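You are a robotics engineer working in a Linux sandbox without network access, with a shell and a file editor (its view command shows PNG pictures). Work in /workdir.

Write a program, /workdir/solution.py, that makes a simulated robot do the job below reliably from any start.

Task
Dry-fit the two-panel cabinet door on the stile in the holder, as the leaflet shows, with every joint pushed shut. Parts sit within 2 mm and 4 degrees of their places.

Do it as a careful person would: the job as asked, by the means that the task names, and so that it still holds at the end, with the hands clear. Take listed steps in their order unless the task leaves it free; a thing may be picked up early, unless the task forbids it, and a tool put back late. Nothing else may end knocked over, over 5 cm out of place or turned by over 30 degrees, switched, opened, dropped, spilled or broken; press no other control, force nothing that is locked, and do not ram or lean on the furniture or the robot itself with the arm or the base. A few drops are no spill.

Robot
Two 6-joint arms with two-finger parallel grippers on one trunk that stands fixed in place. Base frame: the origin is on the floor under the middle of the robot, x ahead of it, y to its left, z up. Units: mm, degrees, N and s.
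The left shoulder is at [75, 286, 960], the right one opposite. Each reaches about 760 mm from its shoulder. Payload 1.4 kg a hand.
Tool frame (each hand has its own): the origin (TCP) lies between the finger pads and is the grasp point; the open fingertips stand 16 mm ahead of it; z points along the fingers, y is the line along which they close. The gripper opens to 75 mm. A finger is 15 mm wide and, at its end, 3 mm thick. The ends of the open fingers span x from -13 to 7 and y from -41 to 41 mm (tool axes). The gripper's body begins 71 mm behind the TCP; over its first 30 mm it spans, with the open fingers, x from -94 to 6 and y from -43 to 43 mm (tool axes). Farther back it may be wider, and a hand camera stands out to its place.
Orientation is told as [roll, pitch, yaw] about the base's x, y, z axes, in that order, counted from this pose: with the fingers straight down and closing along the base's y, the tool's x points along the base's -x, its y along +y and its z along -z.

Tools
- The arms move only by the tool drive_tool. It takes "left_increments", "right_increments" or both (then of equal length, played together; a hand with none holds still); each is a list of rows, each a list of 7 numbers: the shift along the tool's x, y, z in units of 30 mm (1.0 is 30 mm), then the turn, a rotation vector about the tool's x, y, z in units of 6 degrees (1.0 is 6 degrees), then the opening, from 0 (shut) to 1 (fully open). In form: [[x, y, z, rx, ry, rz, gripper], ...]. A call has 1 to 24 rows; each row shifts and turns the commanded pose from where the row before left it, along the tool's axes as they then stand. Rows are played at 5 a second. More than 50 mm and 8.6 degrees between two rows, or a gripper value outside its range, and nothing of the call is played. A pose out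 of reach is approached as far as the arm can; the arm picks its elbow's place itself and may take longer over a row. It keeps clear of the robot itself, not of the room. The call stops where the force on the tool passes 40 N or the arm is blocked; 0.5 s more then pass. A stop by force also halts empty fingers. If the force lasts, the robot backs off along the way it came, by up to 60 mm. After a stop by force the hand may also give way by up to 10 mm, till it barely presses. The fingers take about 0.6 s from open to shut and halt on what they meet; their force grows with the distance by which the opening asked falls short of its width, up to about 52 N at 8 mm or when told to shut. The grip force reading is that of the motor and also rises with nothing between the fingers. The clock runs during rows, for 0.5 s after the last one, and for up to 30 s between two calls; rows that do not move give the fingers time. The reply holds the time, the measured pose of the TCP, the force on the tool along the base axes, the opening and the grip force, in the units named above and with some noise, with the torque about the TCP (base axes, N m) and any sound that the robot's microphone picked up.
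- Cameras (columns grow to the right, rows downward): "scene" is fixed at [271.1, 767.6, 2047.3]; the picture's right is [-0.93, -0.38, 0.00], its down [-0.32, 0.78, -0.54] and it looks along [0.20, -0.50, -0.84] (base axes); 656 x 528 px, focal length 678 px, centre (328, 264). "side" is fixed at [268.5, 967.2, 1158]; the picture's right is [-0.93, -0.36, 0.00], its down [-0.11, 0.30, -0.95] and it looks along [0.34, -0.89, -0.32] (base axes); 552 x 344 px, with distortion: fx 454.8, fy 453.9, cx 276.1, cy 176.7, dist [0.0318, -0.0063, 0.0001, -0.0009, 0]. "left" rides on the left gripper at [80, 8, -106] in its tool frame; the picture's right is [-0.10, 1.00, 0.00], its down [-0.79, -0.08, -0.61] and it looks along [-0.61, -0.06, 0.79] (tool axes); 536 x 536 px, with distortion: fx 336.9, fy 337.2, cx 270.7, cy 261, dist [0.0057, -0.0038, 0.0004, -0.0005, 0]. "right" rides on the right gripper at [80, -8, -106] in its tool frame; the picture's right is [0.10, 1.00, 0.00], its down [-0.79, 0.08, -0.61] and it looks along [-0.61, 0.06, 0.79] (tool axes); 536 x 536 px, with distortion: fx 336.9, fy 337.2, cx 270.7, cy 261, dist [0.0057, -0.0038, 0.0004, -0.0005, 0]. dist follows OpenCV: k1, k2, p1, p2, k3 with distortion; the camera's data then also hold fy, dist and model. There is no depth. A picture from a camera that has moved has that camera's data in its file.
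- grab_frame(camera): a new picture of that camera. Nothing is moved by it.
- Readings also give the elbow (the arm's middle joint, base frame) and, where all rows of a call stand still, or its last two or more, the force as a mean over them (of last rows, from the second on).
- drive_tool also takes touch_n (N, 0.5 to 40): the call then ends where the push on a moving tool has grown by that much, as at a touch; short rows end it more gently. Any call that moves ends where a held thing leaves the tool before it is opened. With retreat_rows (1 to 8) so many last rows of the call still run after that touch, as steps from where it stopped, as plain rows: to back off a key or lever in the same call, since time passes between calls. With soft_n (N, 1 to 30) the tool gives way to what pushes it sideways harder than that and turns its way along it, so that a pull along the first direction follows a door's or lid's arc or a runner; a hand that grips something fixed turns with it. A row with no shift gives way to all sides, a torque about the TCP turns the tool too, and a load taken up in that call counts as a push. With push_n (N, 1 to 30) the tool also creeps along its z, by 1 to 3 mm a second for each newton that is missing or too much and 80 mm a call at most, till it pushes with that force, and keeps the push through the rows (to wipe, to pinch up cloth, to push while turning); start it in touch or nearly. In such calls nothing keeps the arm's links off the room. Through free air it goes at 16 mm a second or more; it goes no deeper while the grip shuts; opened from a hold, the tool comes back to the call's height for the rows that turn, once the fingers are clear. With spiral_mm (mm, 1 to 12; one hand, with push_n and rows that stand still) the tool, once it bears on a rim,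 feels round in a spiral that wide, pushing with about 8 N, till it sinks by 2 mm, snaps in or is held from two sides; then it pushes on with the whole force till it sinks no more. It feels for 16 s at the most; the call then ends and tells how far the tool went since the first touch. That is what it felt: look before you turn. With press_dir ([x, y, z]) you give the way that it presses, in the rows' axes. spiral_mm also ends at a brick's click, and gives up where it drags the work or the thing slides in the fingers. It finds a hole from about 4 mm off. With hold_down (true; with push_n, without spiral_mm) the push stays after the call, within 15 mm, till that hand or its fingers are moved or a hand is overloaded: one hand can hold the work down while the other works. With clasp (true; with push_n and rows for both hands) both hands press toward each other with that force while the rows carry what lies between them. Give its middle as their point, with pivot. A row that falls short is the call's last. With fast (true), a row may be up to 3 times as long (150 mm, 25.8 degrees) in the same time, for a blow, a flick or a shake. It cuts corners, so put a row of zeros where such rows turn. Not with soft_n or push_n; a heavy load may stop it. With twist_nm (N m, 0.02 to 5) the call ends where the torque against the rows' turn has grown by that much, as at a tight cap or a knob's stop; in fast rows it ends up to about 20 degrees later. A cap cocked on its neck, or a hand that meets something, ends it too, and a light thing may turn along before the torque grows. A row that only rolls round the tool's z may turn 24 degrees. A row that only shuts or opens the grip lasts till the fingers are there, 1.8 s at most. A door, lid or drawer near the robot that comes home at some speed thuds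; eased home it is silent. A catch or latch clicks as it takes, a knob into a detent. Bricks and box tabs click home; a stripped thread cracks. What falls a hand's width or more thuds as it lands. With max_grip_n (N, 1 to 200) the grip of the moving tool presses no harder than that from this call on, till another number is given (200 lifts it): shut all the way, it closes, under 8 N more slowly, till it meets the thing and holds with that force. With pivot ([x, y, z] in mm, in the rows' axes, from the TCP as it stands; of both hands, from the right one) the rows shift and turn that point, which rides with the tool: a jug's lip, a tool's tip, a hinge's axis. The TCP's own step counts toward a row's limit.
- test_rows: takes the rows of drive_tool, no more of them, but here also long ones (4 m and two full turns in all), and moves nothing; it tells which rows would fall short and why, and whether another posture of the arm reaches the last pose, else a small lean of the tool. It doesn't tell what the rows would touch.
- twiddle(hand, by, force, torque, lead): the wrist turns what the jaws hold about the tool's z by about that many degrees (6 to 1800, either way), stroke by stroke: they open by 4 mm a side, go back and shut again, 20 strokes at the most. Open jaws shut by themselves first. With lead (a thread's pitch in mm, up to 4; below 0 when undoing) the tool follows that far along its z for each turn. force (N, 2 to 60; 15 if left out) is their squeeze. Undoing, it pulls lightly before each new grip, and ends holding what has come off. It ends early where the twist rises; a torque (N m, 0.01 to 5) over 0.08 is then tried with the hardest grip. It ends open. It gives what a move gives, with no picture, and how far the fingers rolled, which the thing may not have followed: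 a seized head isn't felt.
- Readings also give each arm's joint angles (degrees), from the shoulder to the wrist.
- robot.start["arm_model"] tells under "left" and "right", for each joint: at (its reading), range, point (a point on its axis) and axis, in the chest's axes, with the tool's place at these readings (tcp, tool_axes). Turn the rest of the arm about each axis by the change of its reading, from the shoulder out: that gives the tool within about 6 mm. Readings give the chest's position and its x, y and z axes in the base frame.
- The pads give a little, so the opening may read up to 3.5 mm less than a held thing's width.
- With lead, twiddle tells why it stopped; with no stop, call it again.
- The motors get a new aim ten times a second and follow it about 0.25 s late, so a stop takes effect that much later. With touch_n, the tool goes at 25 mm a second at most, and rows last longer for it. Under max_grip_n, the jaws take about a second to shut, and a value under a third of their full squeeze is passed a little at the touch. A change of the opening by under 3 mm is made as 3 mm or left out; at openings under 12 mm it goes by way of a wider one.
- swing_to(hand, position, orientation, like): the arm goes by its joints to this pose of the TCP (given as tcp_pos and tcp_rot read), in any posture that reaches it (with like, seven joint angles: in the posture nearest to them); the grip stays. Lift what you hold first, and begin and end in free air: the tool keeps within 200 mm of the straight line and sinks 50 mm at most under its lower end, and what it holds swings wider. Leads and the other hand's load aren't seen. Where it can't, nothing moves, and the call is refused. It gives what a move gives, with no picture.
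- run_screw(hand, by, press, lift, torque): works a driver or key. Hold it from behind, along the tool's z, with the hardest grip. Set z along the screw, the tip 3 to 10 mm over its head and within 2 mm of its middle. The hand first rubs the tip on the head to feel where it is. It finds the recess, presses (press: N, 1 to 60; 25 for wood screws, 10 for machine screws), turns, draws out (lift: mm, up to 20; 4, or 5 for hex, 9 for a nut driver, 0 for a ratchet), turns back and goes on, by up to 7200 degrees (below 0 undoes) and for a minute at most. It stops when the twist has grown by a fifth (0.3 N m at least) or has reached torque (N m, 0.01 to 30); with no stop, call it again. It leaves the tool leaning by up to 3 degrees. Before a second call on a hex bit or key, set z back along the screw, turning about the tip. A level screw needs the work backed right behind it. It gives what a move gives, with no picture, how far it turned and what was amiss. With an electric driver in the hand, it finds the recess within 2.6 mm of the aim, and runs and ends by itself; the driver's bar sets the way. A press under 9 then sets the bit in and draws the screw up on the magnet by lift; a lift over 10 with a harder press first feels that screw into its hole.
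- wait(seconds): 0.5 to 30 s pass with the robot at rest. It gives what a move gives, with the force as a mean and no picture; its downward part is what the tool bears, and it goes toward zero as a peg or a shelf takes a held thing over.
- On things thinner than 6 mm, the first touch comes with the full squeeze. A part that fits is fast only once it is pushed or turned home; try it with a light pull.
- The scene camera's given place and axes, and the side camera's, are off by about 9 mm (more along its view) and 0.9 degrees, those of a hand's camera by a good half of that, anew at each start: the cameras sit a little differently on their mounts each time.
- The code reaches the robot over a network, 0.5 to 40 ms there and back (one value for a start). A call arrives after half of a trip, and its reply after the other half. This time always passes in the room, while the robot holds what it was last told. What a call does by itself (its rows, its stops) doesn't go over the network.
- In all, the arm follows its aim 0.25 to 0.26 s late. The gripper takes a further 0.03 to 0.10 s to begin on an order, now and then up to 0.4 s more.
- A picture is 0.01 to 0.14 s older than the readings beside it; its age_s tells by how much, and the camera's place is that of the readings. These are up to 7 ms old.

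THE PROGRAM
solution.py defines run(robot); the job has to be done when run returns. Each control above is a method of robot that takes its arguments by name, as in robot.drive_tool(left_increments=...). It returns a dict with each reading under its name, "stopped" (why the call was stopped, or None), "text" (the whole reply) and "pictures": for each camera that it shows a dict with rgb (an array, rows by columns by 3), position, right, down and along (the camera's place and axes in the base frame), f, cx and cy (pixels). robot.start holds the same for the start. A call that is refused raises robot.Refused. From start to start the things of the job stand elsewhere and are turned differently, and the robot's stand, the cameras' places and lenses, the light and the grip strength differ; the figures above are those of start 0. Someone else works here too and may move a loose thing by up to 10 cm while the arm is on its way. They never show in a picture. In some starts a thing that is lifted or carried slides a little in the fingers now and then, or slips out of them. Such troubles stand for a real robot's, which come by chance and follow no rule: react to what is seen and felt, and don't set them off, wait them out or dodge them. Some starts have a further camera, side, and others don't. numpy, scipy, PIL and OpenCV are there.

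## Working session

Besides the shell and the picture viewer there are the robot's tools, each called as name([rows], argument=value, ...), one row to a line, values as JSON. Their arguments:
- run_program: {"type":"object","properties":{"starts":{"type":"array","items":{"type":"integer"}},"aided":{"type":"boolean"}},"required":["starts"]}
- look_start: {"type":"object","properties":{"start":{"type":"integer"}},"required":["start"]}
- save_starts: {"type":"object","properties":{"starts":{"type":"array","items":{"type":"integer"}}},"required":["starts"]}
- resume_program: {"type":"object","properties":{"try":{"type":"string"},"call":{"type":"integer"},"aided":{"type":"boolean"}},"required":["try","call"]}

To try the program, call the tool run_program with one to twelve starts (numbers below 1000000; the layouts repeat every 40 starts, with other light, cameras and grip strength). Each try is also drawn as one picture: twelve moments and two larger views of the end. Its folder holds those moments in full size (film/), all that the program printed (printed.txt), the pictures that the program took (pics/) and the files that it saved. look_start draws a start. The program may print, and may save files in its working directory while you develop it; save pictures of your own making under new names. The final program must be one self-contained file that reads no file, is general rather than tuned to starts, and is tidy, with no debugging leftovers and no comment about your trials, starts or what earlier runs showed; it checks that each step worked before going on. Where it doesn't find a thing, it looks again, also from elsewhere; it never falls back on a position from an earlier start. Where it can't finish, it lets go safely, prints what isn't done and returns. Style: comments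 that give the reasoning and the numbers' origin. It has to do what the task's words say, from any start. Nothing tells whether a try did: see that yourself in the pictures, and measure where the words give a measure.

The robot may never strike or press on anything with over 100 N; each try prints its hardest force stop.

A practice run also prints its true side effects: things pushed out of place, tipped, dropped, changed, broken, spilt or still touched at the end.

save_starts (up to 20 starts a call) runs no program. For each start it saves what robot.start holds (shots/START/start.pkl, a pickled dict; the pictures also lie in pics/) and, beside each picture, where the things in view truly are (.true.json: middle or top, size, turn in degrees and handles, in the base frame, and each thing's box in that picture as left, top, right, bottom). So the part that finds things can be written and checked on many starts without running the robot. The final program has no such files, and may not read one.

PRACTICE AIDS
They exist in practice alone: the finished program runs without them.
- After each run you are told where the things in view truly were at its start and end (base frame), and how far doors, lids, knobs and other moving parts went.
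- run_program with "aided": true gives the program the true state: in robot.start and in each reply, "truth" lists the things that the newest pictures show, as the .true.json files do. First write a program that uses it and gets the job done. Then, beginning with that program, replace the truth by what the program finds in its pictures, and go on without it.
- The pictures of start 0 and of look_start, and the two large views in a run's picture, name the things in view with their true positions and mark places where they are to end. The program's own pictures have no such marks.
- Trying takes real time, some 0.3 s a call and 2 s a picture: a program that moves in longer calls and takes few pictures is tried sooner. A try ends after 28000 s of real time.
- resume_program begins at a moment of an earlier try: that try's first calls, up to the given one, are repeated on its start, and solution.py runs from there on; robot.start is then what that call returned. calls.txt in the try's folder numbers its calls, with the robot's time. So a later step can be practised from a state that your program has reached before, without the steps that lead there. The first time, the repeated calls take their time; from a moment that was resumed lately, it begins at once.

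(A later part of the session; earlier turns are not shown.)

View /workdir/dev/m1.png

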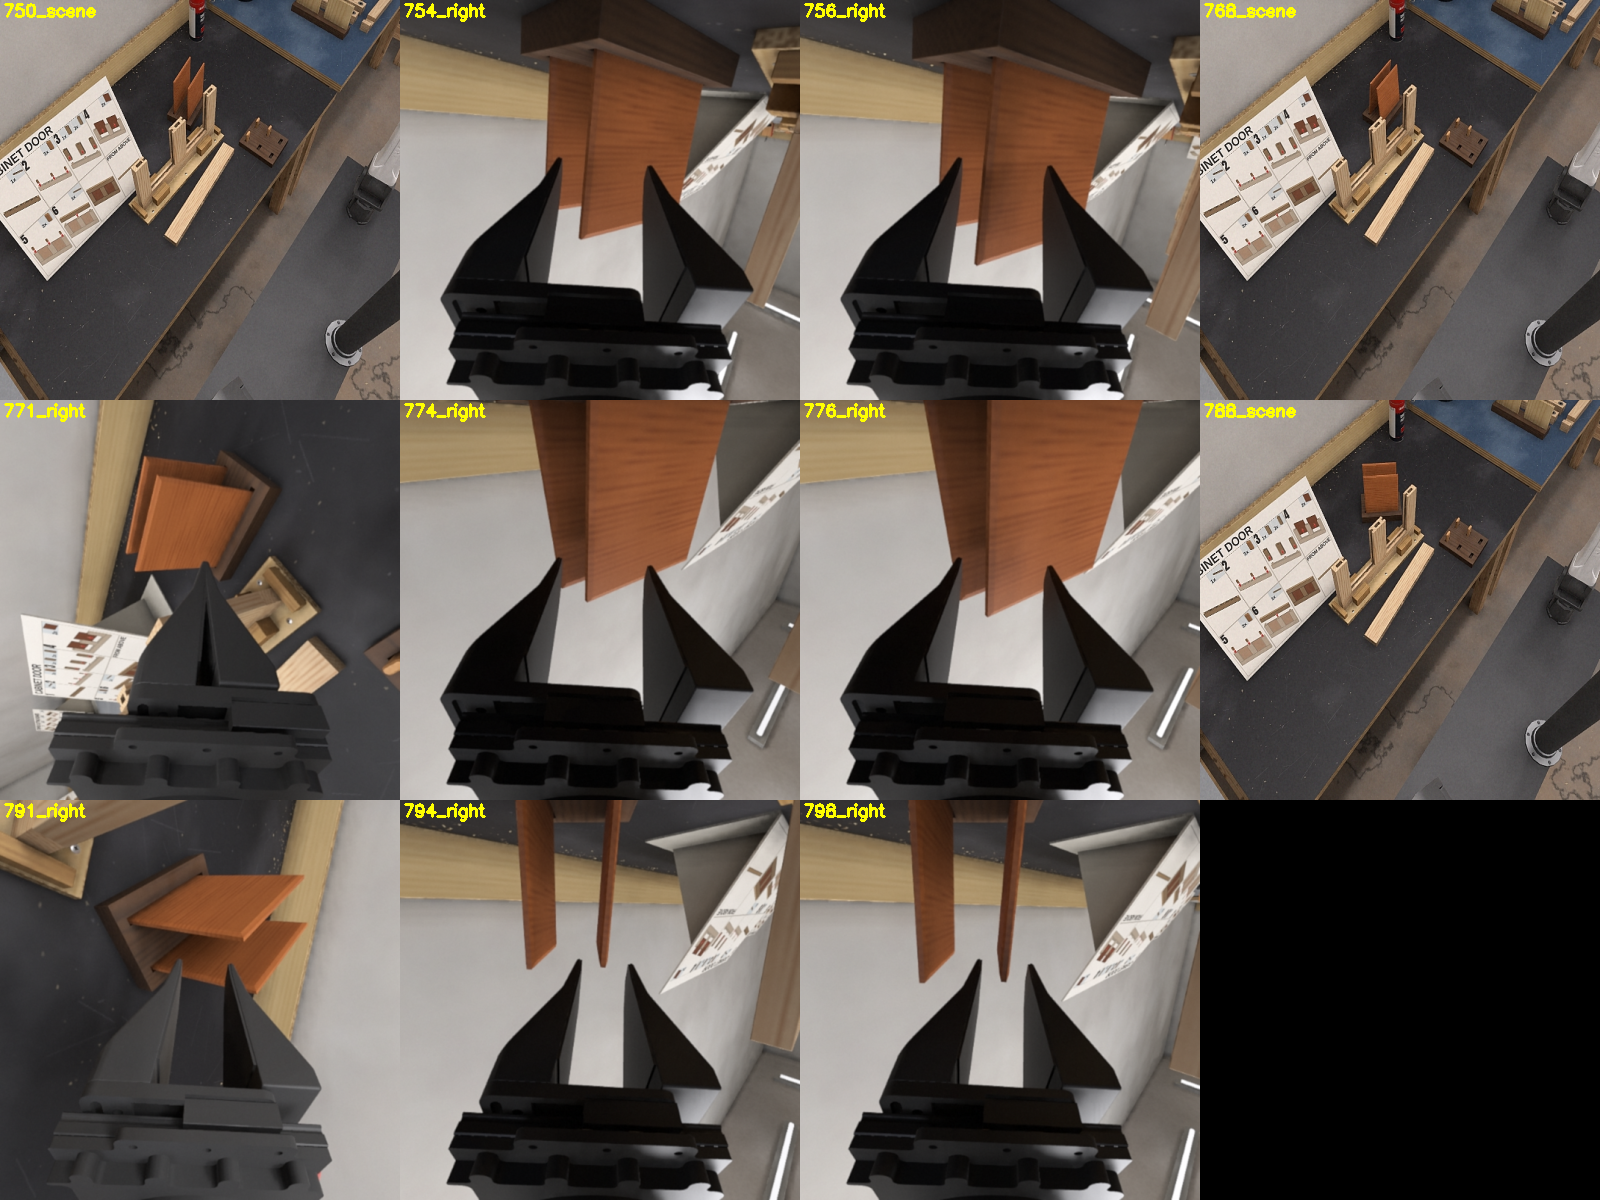

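View /workdir/dev/m.png

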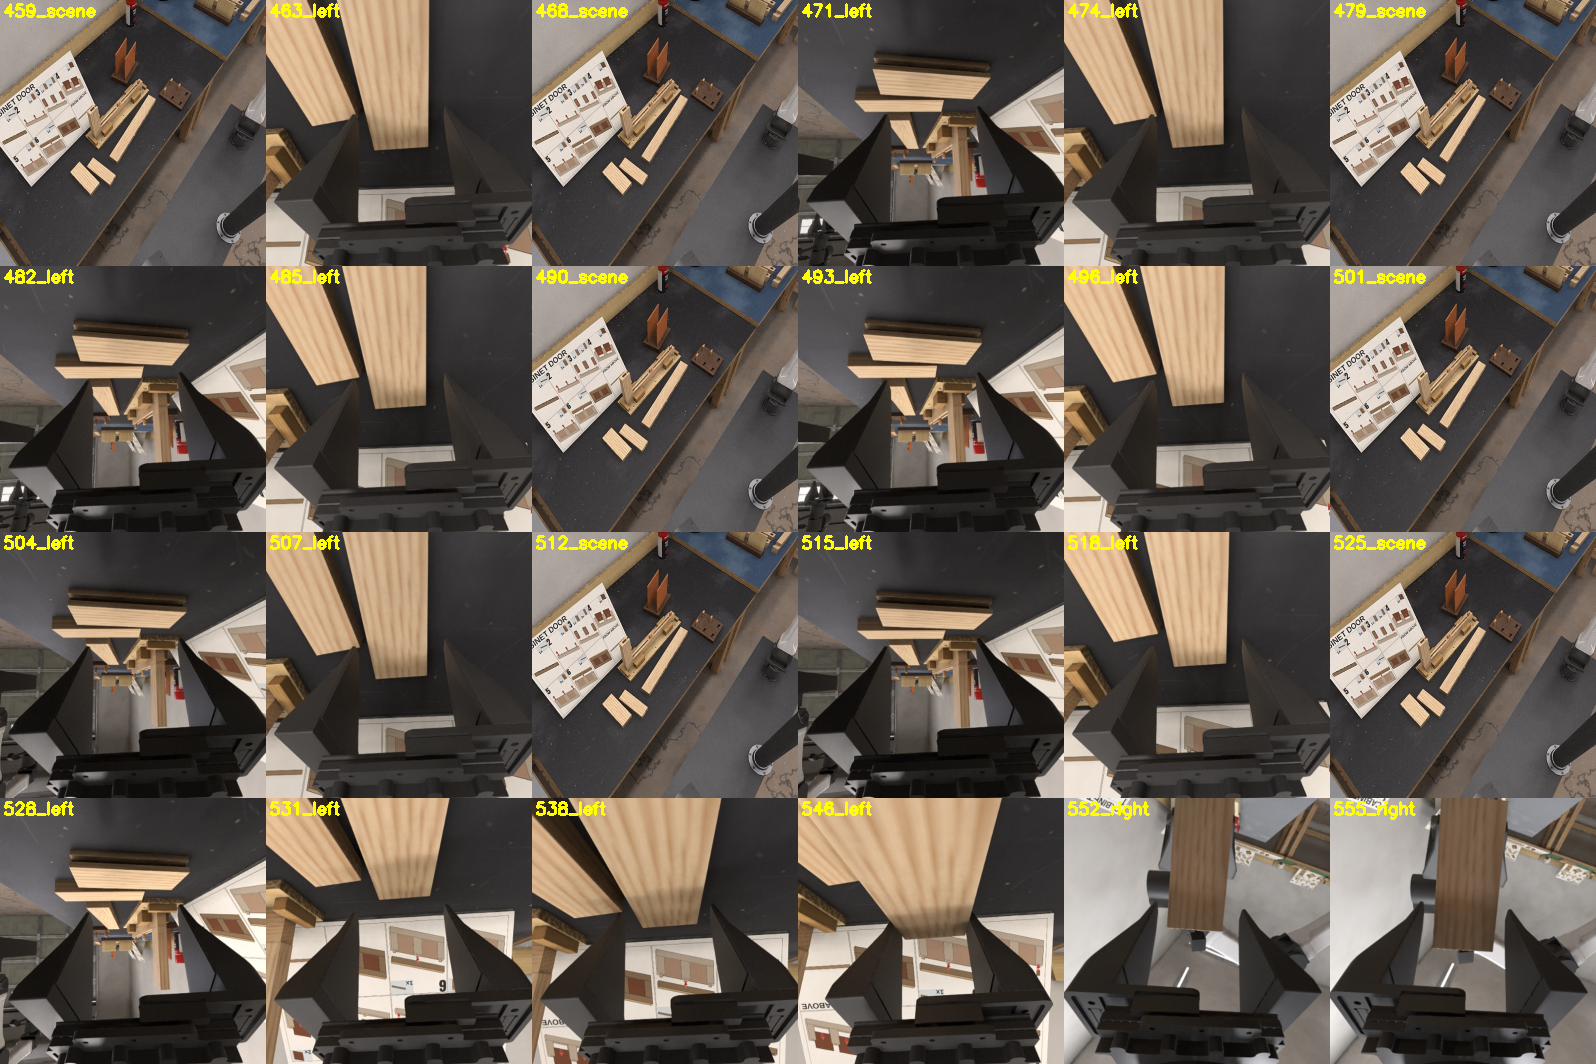

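```bash
cd /workdir; cat dev/sim.py | head -80; ls -d runs/*start36 runs/*start76 runs/*start1036 runs/*start*96 2>/dev/null; ls -d runs/05[2-4]* | tr '\n' ' '; for f in runs/0[45]*/trace.txt; do grep -E "^\[[0-9]+\] (drag |dragged|put back|poke|PRINT setback: (the jaws did not close on the panel|no hand reaches where the stand))" $f | cut -c1-130 | sed "s|^|$(echo $f | cut -d/ -f2) |"; done | grep -v dragged | tail -120
```

```text
from core import *
HOLD=pickle.load(open('/workdir/dev/holders.pkl','rb'))
class Fake:
    def __init__(s,n): s.start=load(n)
def world(cell,tr,h):
    """bodies from the truth"""
    cell.holder=Body('holder',HOLDER,pose(rz(-90),(h[0],h[1],774.5))); W=dict(stile=[],rail=[],tenon=[],panel=[])
    for t in tr:
        n=t['name']; c=np.array(t['centre'],float); R=rz(t['yaw'])
        if n=='door stile':
            if t['tilt']>45: R=R@rx(90 if np.sin(np.radians(t['yaw']))<0 else -90)
            else: c[2]+=.5
            W['stile'].append(Part('stile',STILE_KIND,pose(R,c)))
        elif 'rail' in n: W['rail'].append(Part(n,NARROW_KIND if 'narrow' in n else WIDE_KIND,pose(R@rx(90),c)))
        elif n=='beech tenon': W['tenon'].append(Part('tenon',TENON_KIND,pose(R,c)))
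        elif n=='door panel': W['panel'].append(Part('panel',PANEL_KIND,pose(R,c)))
        elif n=='tenon block': W['block']=Body('block',BLOCK,pose(R,c))
    if len(W['panel'])==2: W['stand']=Body('stand',STAND,pose(W['panel'][0].T[:3,:3],np.r_[(W['panel'][0].T+W['panel'][1].T)[:2,3]/2,753]))
    cell.bodies=[cell.holder]+W['stile']+W['rail']+W['tenon']+W['panel']+[W[k] for k in('block','stand') if k in W]
    for p in W['tenon']: p.carrier=W.get('block')
    for p in W['panel']: p.carrier=W.get('stand')
    return W

def leaflet(cell,c,yaw):
    sh=Shape().solid(np.array([(x,y,z) for x in(-210,210) for y,z in((-97,-133),(97,-133),(0,133))],float)).done()
    sh.boxes=[(np.array([0,0,z]),np.array([210,97*(133-z+22)/266,22])) for z in np.linspace(-111,111,6)]
    cell.bodies.append(Body('leaflet',sh,pose(rz(yaw),c)))

import core as _c
_named={id(v):k for k,v in vars(_c).items() if isinstance(v,(Shape,Kind))}
def dump(cell,path):
    class P(pickle.Pickler):
        def persistent_id(s,o): return 'robot' if o is cell.robot else _named.get(id(o))
    with open(path,'wb') as f: P(f).dump(cell)
def undump(path,robot=None):
    class U(pickle.Unpickler):
        def persistent_load(s,k): return robot if k=='robot' else getattr(_c,k)
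    cell=U(open(path,'rb')).load()
    for a,b in zip(cell.seats,seats(cell.holder) if cell.holder else ()): a.ways=b.ways
    for k,v in vars(Cell(Fake(0))).items(): vars(cell).setdefault(k,v)
    return cell
runs/006_start36
runs/009_start36
runs/010_start36
runs/011_start36
runs/012_start36
runs/013_start36
runs/014_start36
runs/015_start36
runs/016_start36
runs/017_start36
runs/018_start36
runs/019_start36
runs/020_start36
runs/021_start36
runs/022_start36
runs/024_start36
runs/046_start96
runs/052_start188 runs/053_start1003 runs/053_start1004 runs/053_start1008 runs/053_start1009 runs/053_start1012 runs/053_start1013 runs/053_start1015 runs/053_start1018 runs/053_start1019 runs/053_start1020 runs/053_start1022 runs/053_start1024 runs/054_start1000 runs/054_start1001 runs/054_start1006 runs/054_start1014 runs/054_start1016 runs/054_start1017 runs/054_start1023 runs/054_start1025 runs/054_start1034 runs/054_start1035 runs/054_start1037 runs/054_start1038 047_start143 [427] drag 0.58 right 0 [-52.6   0.    7.5   0.  125.   -0. ] 30.0 [-32.1 -24.3   0.2  -0.    0.   30.4]
047_start143 [529] drag 0.59 right 0 [-52.6   0.   65.5   0.  125.   -0. ] 15.0 [-19.3 -31.3   0.2   0.   -0.   35. ]
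047_start143 [1048] put back 1.15 [-16.5 -31.5   1.4  -0.2   0.1  34.4]
047_start143 [1048] poke 0.68 right 52 [1.  0.3 0. ] [-75.  40.   4.] [-79.9  31.4  13.9 -19.  144.2  47.8]
047_start143 [1067] put back 0.61 [ 12.8 -18.8   1.5  -0.4  -0.1  18.3]
047_start155 [371] drag 1.24 right 1 [-52.6   0.   65.5   0.  125.   -0. ] 52.5 [ 28.5 -18.7   0.1   0.   -0.   31. ]
047_start155 [389] PRINT setback: the jaws did not close on the panel
047_start155 [398] drag 1.30 right 0 [-52.6   0.   65.5   0.  125.   -0. ] 22.5 [ 18.7 -10.7   0.1  -0.    0.   47.1]
047_start155 [1337] put back 1.54 [ 24.7 -14.7   1.1  -0.3   0.4  46.2]
047_start155 [1337] poke 0.98 right 70 [-0.3  1.   0. ] [-37.5 -50.    4. ] [ -39.3  -56.8   16.1 -130.5   75.3   10.4]
047_start155 [1358] put back 0.76 [-6.6 36.2  0.  -0.8 -0.  22.8]
047_start156 [476] drag 1.64 right 0 [  54.2    0.     4.4  147.4    0.  -103.2] -52.5 [  6.1 -24.6   0.2   0.    0.  -48. ]
047_start156 [489] PRINT setback: the jaws did not close on the panel
047_start156 [510] drag 1.18 right 0 [  54.2    0.     4.4  147.4    0.  -103.2] -45.0 [ -2.7  -5.2   0.   -0.   -0.  -51.2]
047_start156 [1003] put back 1.72 [-11.8  10.1  -0.4  -0.6  -0.2 -51.7]
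047_start156 [1003] poke 1.35 right 52 [-1.   0.3 -0. ] [75. 40.  4.] [  83.1   31.9   12.  -133.2    0.    49. ]
047_start156 [1022] put back 1.24 [-46.4  41.5  -1.4  -0.6  -0.2 -36.3]
047_start156 [1022] PRINT setback: no hand reaches where the stand has to be pushed
047_start156 [1027] put back 1.24 [-46.4  41.5  -1.4  -0.6  -0.2 -36.3]
047_start156 [1027] PRINT setback: no hand reaches where the stand has to be pushed
047_start156 [1030] put back 1.24 [-46.4  41.5  -1.4  -0.6  -0.2 -36.3]
047_start156 [1030] PRINT setback: no hand reaches where the stand has to be pushed
047_start156 [1033] put back 1.24 [-46.4  41.5  -1.4  -0.6  -0.2 -36.3]
047_start156 [1033] PRINT setback: no hand reaches where the stand has to be pushed
047_start158 [646] drag 0.99 right 0 [  54.9    0.    31.4  133.8    0.  -120.4] -45.0 [-23.5 -32.4   0.1  -0.    0.  -40. ]
047_start158 [911] drag 0.69 right 0 [  54.9    0.    31.4  133.8    0.  -120.4] -15.0 [-21.7 -51.1   0.2   0.    0.  -42.5]
047_start158 [1424] put back 1.44 [-23.7 -53.3  -0.3  -0.2  -0.2 -43.1]
047_start158 [1424] poke 0.78 right 70 [0.3 1.  0. ] [ 60. -50.   4.] [ 60.  -59.9  13.9 -58.3 140.8  58.3]
047_start158 [1444] put back 0.63 [ -4.3 -22.8  -0.   -0.    0.  -18.9]
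049_start161 [485] drag 0.32 right 0 [-52.6   0.    7.5   0.  125.   -0. ] 30.0 [ -3.7 -12.    0.   -0.   -0.   23.4]
049_start161 [580] drag 0.56 right 0 [-52.6   0.   65.5   0.  125.   -0. ] 15.0 [ 4.7 -5.7  0.  -0.  -0.  34.3]
049_start161 [972] put back 1.16 [ 7.  -2.7  0.3 -0.2 -0.2 34.9]
049_start161 [972] poke 0.68 right 52 [-0.3  1.   0. ] [-60. -50.   4.] [ -64.9  -58.6   13.9 -131.2   35.2  -14.6]
049_start161 [988] put back 0.55 [-8.5 26.   0.3 -0.3 -0.3 14.8]
049_start166 [532] drag 0.61 right 0 [  54.2    0.     4.4  147.4    0.  -103.2] -30.0 [ -6.4 -14.    0.1  -0.   -0.  -32.8]
049_start170 [586] drag 0.61 right 0 [  54.2    0.     4.4  147.4    0.  -103.2] -30.0 [  2.  -10.9   0.1   0.   -0.  -34.2]
049_start170 [1435] put back 1.13 [ -2.8  -9.3   1.2  -0.   -0.4 -34. ]
049_start170 [1435] poke 0.65 right 52 [0.3 1.  0. ] [ 60. -50.   4.] [ 60.  -59.9  13.9 -58.3 140.8  58.3]
049_start170 [1451] put back 0.47 [  6.9  22.5   0.3  -0.5  -0.4 -13.4]
049_start177 [413] drag 0.95 right 0 [  54.9    0.    31.4  133.8    0.  -120.4] -45.0 [-28.2  -6.5   0.    0.    0.  -42. ]
049_start181 [486] drag 0.59 right 0 [ 52.6   0.    7.5 159.7   0.  -83.1] -30.0 [-27.    3.4  -0.1   0.    0.  -23.4]
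049_start181 [1073] put back 0.80 [-33.6   1.3  -0.6  -0.   -0.2 -23.9]
049_start188 [482] drag 0.13 right 0 [ 52.6   0.    7.5 159.7   0.  -83.1] -7.5 [-9.9 -1.8 -0.  -0.   0.  -9.6]
049_start188 [775] PRINT setback: the jaws did not close on the panel
049_start188 [796] PRINT setback: the jaws did not close on the panel
049_start188 [817] PRINT setback: the jaws did not close on the panel
049_start192 [630] drag 0.31 right 0 [-52.6   0.   65.5   0.  125.   -0. ] 15.0 [ -7.9 -27.8   0.1  -0.    0.   18. ]
049_start192 [1027] put back 0.58 [ -2.1 -25.3  -0.   -0.   -0.   17.5]
049_start197 [502] drag 0.24 right 0 [-54.2   0.    4.4   0.  110.   -0. ] 22.5 [-5.4  6.8 -0.  -0.   0.  22. ]
049_start197 [947] put back 0.77 [-4.8  8.2  0.8 -0.1 -0.  23.1]
053_start1004 [456] drag 0.18 right 0 [  52.6    0.     7.5   -0.  -125.    -0. ] -15.0 [  6.  -14.2   0.1  -0.   -0.  -16.1]
053_start1004 [556] drag 0.18 right 0 [ 52.6   0.    7.5 159.7   0.  -83.1] -7.5 [ -1.6 -23.4   0.1  -0.   -0.  -19.9]
053_start1004 [934] put back 0.69 [ -1.6 -25.3   1.1  -0.3  -0.2 -20.7]
053_start1008 [504] drag 0.32 right 0 [ 52.6   0.    7.5 159.7   0.  -83.1] -30.0 [-22.1  -6.8   0.    0.    0.  -22.4]
053_start1008 [951] put back 0.76 [-30.6 -11.6   0.4  -0.2  -0.1 -22.7]
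053_start1013 [521] drag 0.27 right 0 [-52.6   0.    7.5   0.  125.   -0. ] 22.5 [ 26.4 -20.9   0.1  -0.    0.   18. ]
053_start1013 [1259] put back 0.67 [ 26.7 -20.3   0.4  -0.4  -0.2  17.9]
053_start1015 [487] drag 0.72 right 0 [  54.2    0.     4.4  147.4    0.  -103.2] -30.0 [-23.   -0.4  -0.    0.    0.  -33.5]
053_start1015 [509] drag 0.60 right 0 [  54.2    0.     4.4  147.4    0.  -103.2] -22.5 [ 14.5   2.7  -0.   -0.   -0.  -33.2]
053_start1015 [944] put back 1.16 [ 11.4  -0.5  -0.4  -0.3  -0.1 -34.8]
053_start1015 [944] poke 0.69 right 52 [-1.   0.3 -0. ] [75. 40.  4.] [  81.3   29.     9.9   36.2 -134.9  -86. ]
053_start1015 [962] put back 0.72 [-25.7  18.5  -0.3   0.1  -0.1 -21.5]
053_start1018 [424] drag 0.58 right 0 [ 52.6   0.    7.5 159.7   0.  -83.1] -30.0 [ -7.1  -8.5   0.    0.    0.  -31.7]
053_start1018 [605] drag 0.49 right 0 [ 52.6   0.    7.5 159.7   0.  -83.1] -7.5 [-17.9 -15.4   0.    0.    0.  -37. ]
053_start1018 [2010] put back 1.21 [-20.  -18.7   1.4  -0.1  -0.3 -36.3]
053_start1018 [2010] poke 0.55 right 70 [0.3 1.  0. ] [ 60. -50.   4.] [  58.2  -53.1   17.5 -131.   100.5    2.8]
053_start1018 [2027] put back 0.47 [ -1.8  23.2   3.   -0.   -0.  -11.3]
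053_start1019 [478] drag 0.25 right 0 [  54.2    0.     4.4  147.4    0.  -103.2] -22.5 [  1.8  -2.1   0.    0.    0.  -22.4]
053_start1019 [878] put back 0.76 [ -2.2  -2.7   0.2   0.1   0.  -22.8]
053_start1020 [449] drag 0.06 right 0 [  54.2    0.     4.4  147.4    0.  -103.2] -7.5 [-2.7  1.   0.  -0.  -0.  -5.7]
053_start1020 [764] put back 0.25 [-3.4  5.1  0.1  0.1  0.1 -7.4]
053_start1022 [1604] put back 0.02 [-0.   0.2 -0.2 -0.2 -0.1  0.5]
053_start1024 [511] drag 0.22 right 0 [  52.6    0.     7.5   -0.  -125.    -0. ] -15.0 [ 16.9  10.6  -0.    0.    0.  -22. ]
053_start1024 [980] put back 0.69 [  9.8   7.4  -0.4  -0.3  -0.1 -20.6]
054_start1000 [524] drag 1.58 right 0 [  54.9    0.    31.4  133.8    0.  -120.4] -52.5 [-18.2 -51.9   0.3  -0.    0.  -46.3]
054_start1000 [535] PRINT setback: the jaws did not close on the panel
054_start1000 [544] drag 1.15 right 0 [  54.9    0.    31.4  133.8    0.  -120.4] -30.0 [-11.8 -48.4   0.3  -0.   -0.  -52.2]
054_start1000 [927] put back 1.71 [-18.1 -44.9   0.2  -0.3   0.1 -51.4]
054_start1000 [927] poke 1.08 right 70 [0. 1. 0.] [ 60. -50.   4.] [ 65.7 -59.9  12.  -93.6 122.   79.4]
054_start1000 [943] put back 0.77 [ 15.3  -3.9  -0.5  -0.3  -0.  -23.2]
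054_start1001 [454] drag 0.32 right 0 [-52.6   0.    7.5   0.  125.   -0. ] 30.0 [ -3.5 -12.1   0.1   0.    0.   23.4]
054_start1001 [570] drag 0.56 right 0 [-52.6   0.   65.5   0.  125.   -0. ] 15.0 [ 6.6 -5.7 -0.  -0.   0.  34.3]
054_start1001 [993] put back 1.14 [ 8.9 -2.5  0.8 -0.   0.3 34.3]
054_start1001 [993] poke 0.66 right 52 [-0.3  1.   0. ] [-60. -50.   4.] [ -64.9  -58.6   13.9 -131.2   35.2  -14.6]
054_start1001 [1010] put back 0.62 [-5.2 30.7  0.8 -0.4 -0.1 13.3]
054_start1006 [508] drag 0.60 right 0 [  54.2    0.     4.4  147.4    0.  -103.2] -30.0 [  0.4 -20.8   0.1   0.    0.  -31.5]
054_start1006 [1079] put back 1.05 [ -3.8 -20.8   0.   -0.1  -0.4 -31.4]
054_start1006 [1079] poke 0.56 right 52 [0.3 1.  0. ] [ 60. -50.   4.] [ 56.5 -56.1  16.1 -76.4 132.3  20.5]
054_start1006 [1095] put back 0.35 [ 9.6 14.6  0.2 -0.1 -0.1 -9.8]
054_start1014 [738] drag 0.60 right 0 [ 52.6   0.    7.5 159.7   0.  -83.1] -30.0 [ 32.6  -9.    0.   -0.   -0.  -37.7]
054_start1014 [843] drag 0.50 right 0 [  54.2    0.     4.4  147.4    0.  -103.2] -7.5 [ 18.7 -12.1   0.   -0.   -0.  -38.2]
054_start1016 [485] drag 0.17 right 0 [  52.6    0.     7.5   -0.  -125.    -0. ] -15.0 [  0.3 -18.2   0.1  -0.   -0.  -14. ]
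054_start1016 [579] drag 0.19 right 0 [ 52.6   0.    7.5 159.7   0.  -83.1] -7.5 [ -4.6 -30.2   0.2   0.    0.  -18.3]
054_start1016 [1011] put back 0.67 [ -7.3 -32.8   0.   -0.3   0.1 -18.4]
054_start1017 [508] drag 0.97 right 0 [  54.9    0.    31.4  133.8    0.  -120.4] -45.0 [-24.9 -15.7   0.    0.   -0.  -41.5]
054_start1017 [521] PRINT setback: the jaws did not close on the panel
054_start1017 [537] drag 0.82 right 0 [  54.9    0.    31.4  133.8    0.  -120.4] -37.5 [-31.5  -7.7   0.    0.    0.  -43.3]
054_start1023 [410] drag 0.48 right 0 [-52.6   0.   37.5   0.  125.   -0. ] 30.0 [32.4 -0.6  0.  -0.   0.  14.3]
054_start1023 [840] put back 1.58 [ 46.9 -52.2   1.2  -0.2  -0.1  47.4]
054_start1023 [840] poke 0.92 right 70 [-0.3  1.   0. ] [-60. -50.   4.] [-64.9 -58.6  13.9 -69.2 119.8  28.7]
054_start1023 [854] put back 0.78 [ 12.2 -25.7   1.   -0.2  -0.3  23.5]
054_start1025 [674] drag 0.28 right 0 [-52.6   0.    7.5   0.  125.   -0. ] 30.0 [ 6.9 -4.2 -0.  -0.   0.  17.5]
054_start1025 [991] put back 0.58 [14.8 -8.8  0.2 -0.2 -0.1 17.4]
054_start1035 [408] drag 1.35 right 1 [-52.6   0.   65.5   0.  125.   -0. ] 52.5 [25.  -7.3  0.   0.  -0.  34.3]
054_start1035 [420] PRINT setback: the jaws did not close on the panel
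054_start1035 [429] drag 0.86 right 0 [-54.2   0.    4.4   0.  110.   -0. ] 30.0 [ 37.  -12.4   0.1  -0.   -0.   39.2]
054_start1035 [517] drag 0.86 right 0 [-54.2   0.    4.4   0.  110.   -0. ] 7.5 [29.2 -9.6  0.1  0.  -0.  39.7]
054_start1035 [539] drag 0.85 right 0 [-54.2   0.   62.4   0.  110.   -0. ] 15.0 [ 47.  -10.4   0.1   0.   -0.   32.9]
054_start1035 [560] drag 0.62 right 0 [-54.2   0.    4.4   0.  110.   -0. ] 15.0 [ 40.9 -11.    0.1   0.    0.   38.3]
054_start1035 [1101] put back 1.32 [ 28.4 -13.4   5.1  -0.8  -0.1  39.5]
054_start1035 [1101] poke 0.74 right 70 [-0.3  1.   0. ] [-37.5 -50.    4. ] [-42.4 -58.6  13.9  40.5 151.2  62.6]
054_start1035 [1120] put back 0.81 [10.6 39.2  2.1 -0.4  0.  15.7]
054_start1037 [550] drag 0.25 right 0 [-54.2   0.    4.4   0.  110.   -0. ] 22.5 [-2.8  5.4 -0.  -0.   0.  23.3]
054_start1037 [637] drag 0.22 right 0 [-54.2   0.    4.4   0.  110.   -0. ] 7.5 [ 14.7 -20.6   0.1  -0.    0.   23.8]
054_start1037 [982] put back 0.80 [ 16.8 -22.2   1.3  -0.4   0.2  23.9]
054_start1038 [478] drag 0.93 right 0 [  54.9    0.    31.4  133.8    0.  -120.4] -45.0 [-17.9 -30.8   0.1  -0.    0.  -40.1]
054_start1038 [603] drag 0.65 right 0 [  54.9    0.    31.4  133.8    0.  -120.4] -15.0 [-27.2 -47.4   0.2   0.    0.  -42.9]
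054_start1038 [1005] put back 1.47 [-35.6 -52.2  -0.3  -0.   -0.2 -44. ]
054_start1038 [1005] poke 0.81 right 70 [0.3 1.  0. ] [ 60. -50.   4.] [ 60.  -59.9  13.9 -58.3 140.8  58.3]
054_start1038 [1020] put back 0.64 [-14.3 -15.7  -0.8  -0.3  -0.  -19.2]
```

```bash
cd /workdir; ls runs/047_start156 | grep pkl; grep -n "jammed" src/*.py | cut -c1-170; sed -n '/^class Body/,/^def /p' src/b_shapes.py | head -30; cat dev/core.py | head -40; cat dev/t59.py | head -70
```

```text
scene.pkl
setback0121.pkl
setback0341.pkl
setback0489.pkl
setback1022.pkl
setback1027.pkl
setback1030.pkl
setback1033.pkl
state0082.pkl
state0091.pkl
state0126.pkl
state0197.pkl
state0239.pkl
state0285.pkl
state0329.pkl
state0345.pkl
state0400.pkl
state0471.pkl
state0494.pkl
state0637.pkl
state0763.pkl
state0810.pkl
state0860.pkl
state0927.pkl
state0994.pkl
src/b_shapes.py:178:    jammed = 0.0                        # if it sticks in a seat, how far it has to be lifted out
src/f_parts.py:153:        if part.kind is self.kind and not part.jammed and (np.abs(misses[:, :2]) < play).all() and (
src/g_cell.py:81:        group[0].examined, group[0].jammed = False, 0
src/h_plan.py:64:    stuck = part.jammed or part in cell.door
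src/h_plan.py:66:    lift = lift or max(part.kind.lift, part.jammed)
src/h_plan.py:68:    binding = bool(part.jammed) * np.abs(apply(grasps.T, PINCH)[:, 0]) / 40
src/i_skills.py:17:    arm.other.held, part.carrier, part.examined, part.jammed = None, None, False, 0
src/i_skills.py:82:    lift = shift(z=max(part.kind.lift, part.jammed))
src/i_skills.py:84:    if part.jammed and part.shape is PANEL:     # gripped hard, it would bind and lift the rails
src/j_fitting.py:330:    part.jammed = max(seat.entry + 12 - seat.misses(part.T)[:, 2].min(), 12)
src/k_finding.py:291:            if not (body.jammed and body.examined) and first.gone(cell.group(body)):
src/l_job.py:32:    started = [part for part in parts if part.jammed or seat.flip(part) is not None]
src/l_job.py:52:            if part.shape is STILE and not part.jammed and count < 6 and awkward > (
class Body:
    jammed = 0.0                        # if it sticks in a seat, how far it has to be lifted out

    def __init__(self, name, shape, T, carrier=None):
        self.name, self.shape, self.T = name, shape, T
        self.examined = False           # whether a hand's camera has seen it where it is now
        self.carrier = carrier          # the block or stand that it stands in
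import glob,sys,pickle,json,time,os
_src=''.join(open(f).read() for f in sorted(glob.glob('/workdir/src/[a-z]_*.py')))
exec(compile(_src,'/workdir/dev/all.py','exec')); open('/workdir/dev/all.py','w').write(_src)
from common import load,truth
np.set_printoptions(precision=1,suppress=True,linewidth=170)
def draw(v,bodies,scene=None,k=1,im=None,col=(0,255,0)):
    if im is None: im=cv2.resize(v.rgb[:,:,::-1],None,fx=k,fy=k,interpolation=cv2.INTER_CUBIC)
    for b in bodies:
        e=Edges(v,b,bodies if scene is None else scene)
        for u in e.uv: cv2.circle(im,(int((u[0]+.5)*k),int((u[1]+.5)*k)),1 if k>1 else 0,col,-1)
    return im
def mosaic(ims,n,path='/workdir/dev/m.png'):
    h=max(i.shape[0] for i in ims); w=max(i.shape[1] for i in ims)
    ims=[np.pad(i,((0,h-i.shape[0]),(0,w-i.shape[1]),(0,0))) for i in ims]
    while len(ims)%n: ims.append(np.zeros_like(ims[0]))
    cv2.imwrite(path,np.vstack([np.hstack(ims[i:i+n]) for i in range(0,len(ims),n)]))
def truth_bodies(tr):
    B=[]
    for t in tr:
        sh={'door stile':STILE,'narrow rail':NARROW_RAIL,'wide rail':WIDE_RAIL,'door panel':PANEL,'tenon block':BLOCK,'panel stand':STAND,'beech tenon':TENON}.get(t['name'])
        if sh is None: continue
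        c=list(t['centre'])
        if sh is STILE and t['tilt']==0: c[2]+=.5
        B.append(Body(t['name'],sh,pose(rz(t['yaw'])@rx(90 if t['tilt']==90 else 0),c)))
    return B
from sim import *
import core
np.set_printoptions(precision=1,suppress=True,linewidth=200)
core.say=print; core.true=lambda *a:[]; core.log_lag=lambda *a:0
def play(self,aims,**k):
    self.aim=np.array(aims)[-1]; self.q=self.aim; self.carry()
    self.width=self.opening
Arm.play=play; Arm.aim_for=lambda s,q,t=0:q; Arm.lead=lambda s,q,f,p=0:0*q
Cell.locate=lambda *a,**k:[]
Arm.anchor=lambda s:0
cell=undump('../runs/049_start185/state0068.pkl',Fake(25))
for a in cell.arms: a.q=a.aim=a.parked
rake(cell,choose(cell,cell.seats[0]))
for hx,hy in [(497,30),(597,90),(647,-60),(647,90)]:
    cell=Cell(Fake(0)); cell.missing=[]
    for a in cell.arms: a.q=a.aim=a.parked; a.sightings=[1]
    cell.holder=Body('holder',HOLDER,pose(rz(-90),(hx,hy,774.5))); cell.bodies=[cell.holder]; cell.door=[]; cell.seats=seats(cell.holder)
    for s in cell.seats[:9]:
        part=Part('rail' if 'rail' in s.name else 'x',s.kind,s.T)
        s.part=part; cell.bodies.append(part); cell.door.append(part)
        if len(s.rails)>1:
            for arm in viewpoints(cell,part):
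                C=arm.tool()@arm.mount; d=part.T[:3,3]-C[:3,3]; print(hx,hy,s.name,arm.name,'sight',unit(d)*10,norm(d).round()); break
            for a,b in ((8.6,0),(0,8.6)):
                part.T = s.T @ shift(z=(a + b) / 2) @ about(-PANEL.half * Z, ry((a - b) / 121 / DEG))
                print('   ',s.misses(part.T).ravel())
                try: joggle(cell,s)
                except Setback as e: print('SB',e)
            part.T=s.T
```

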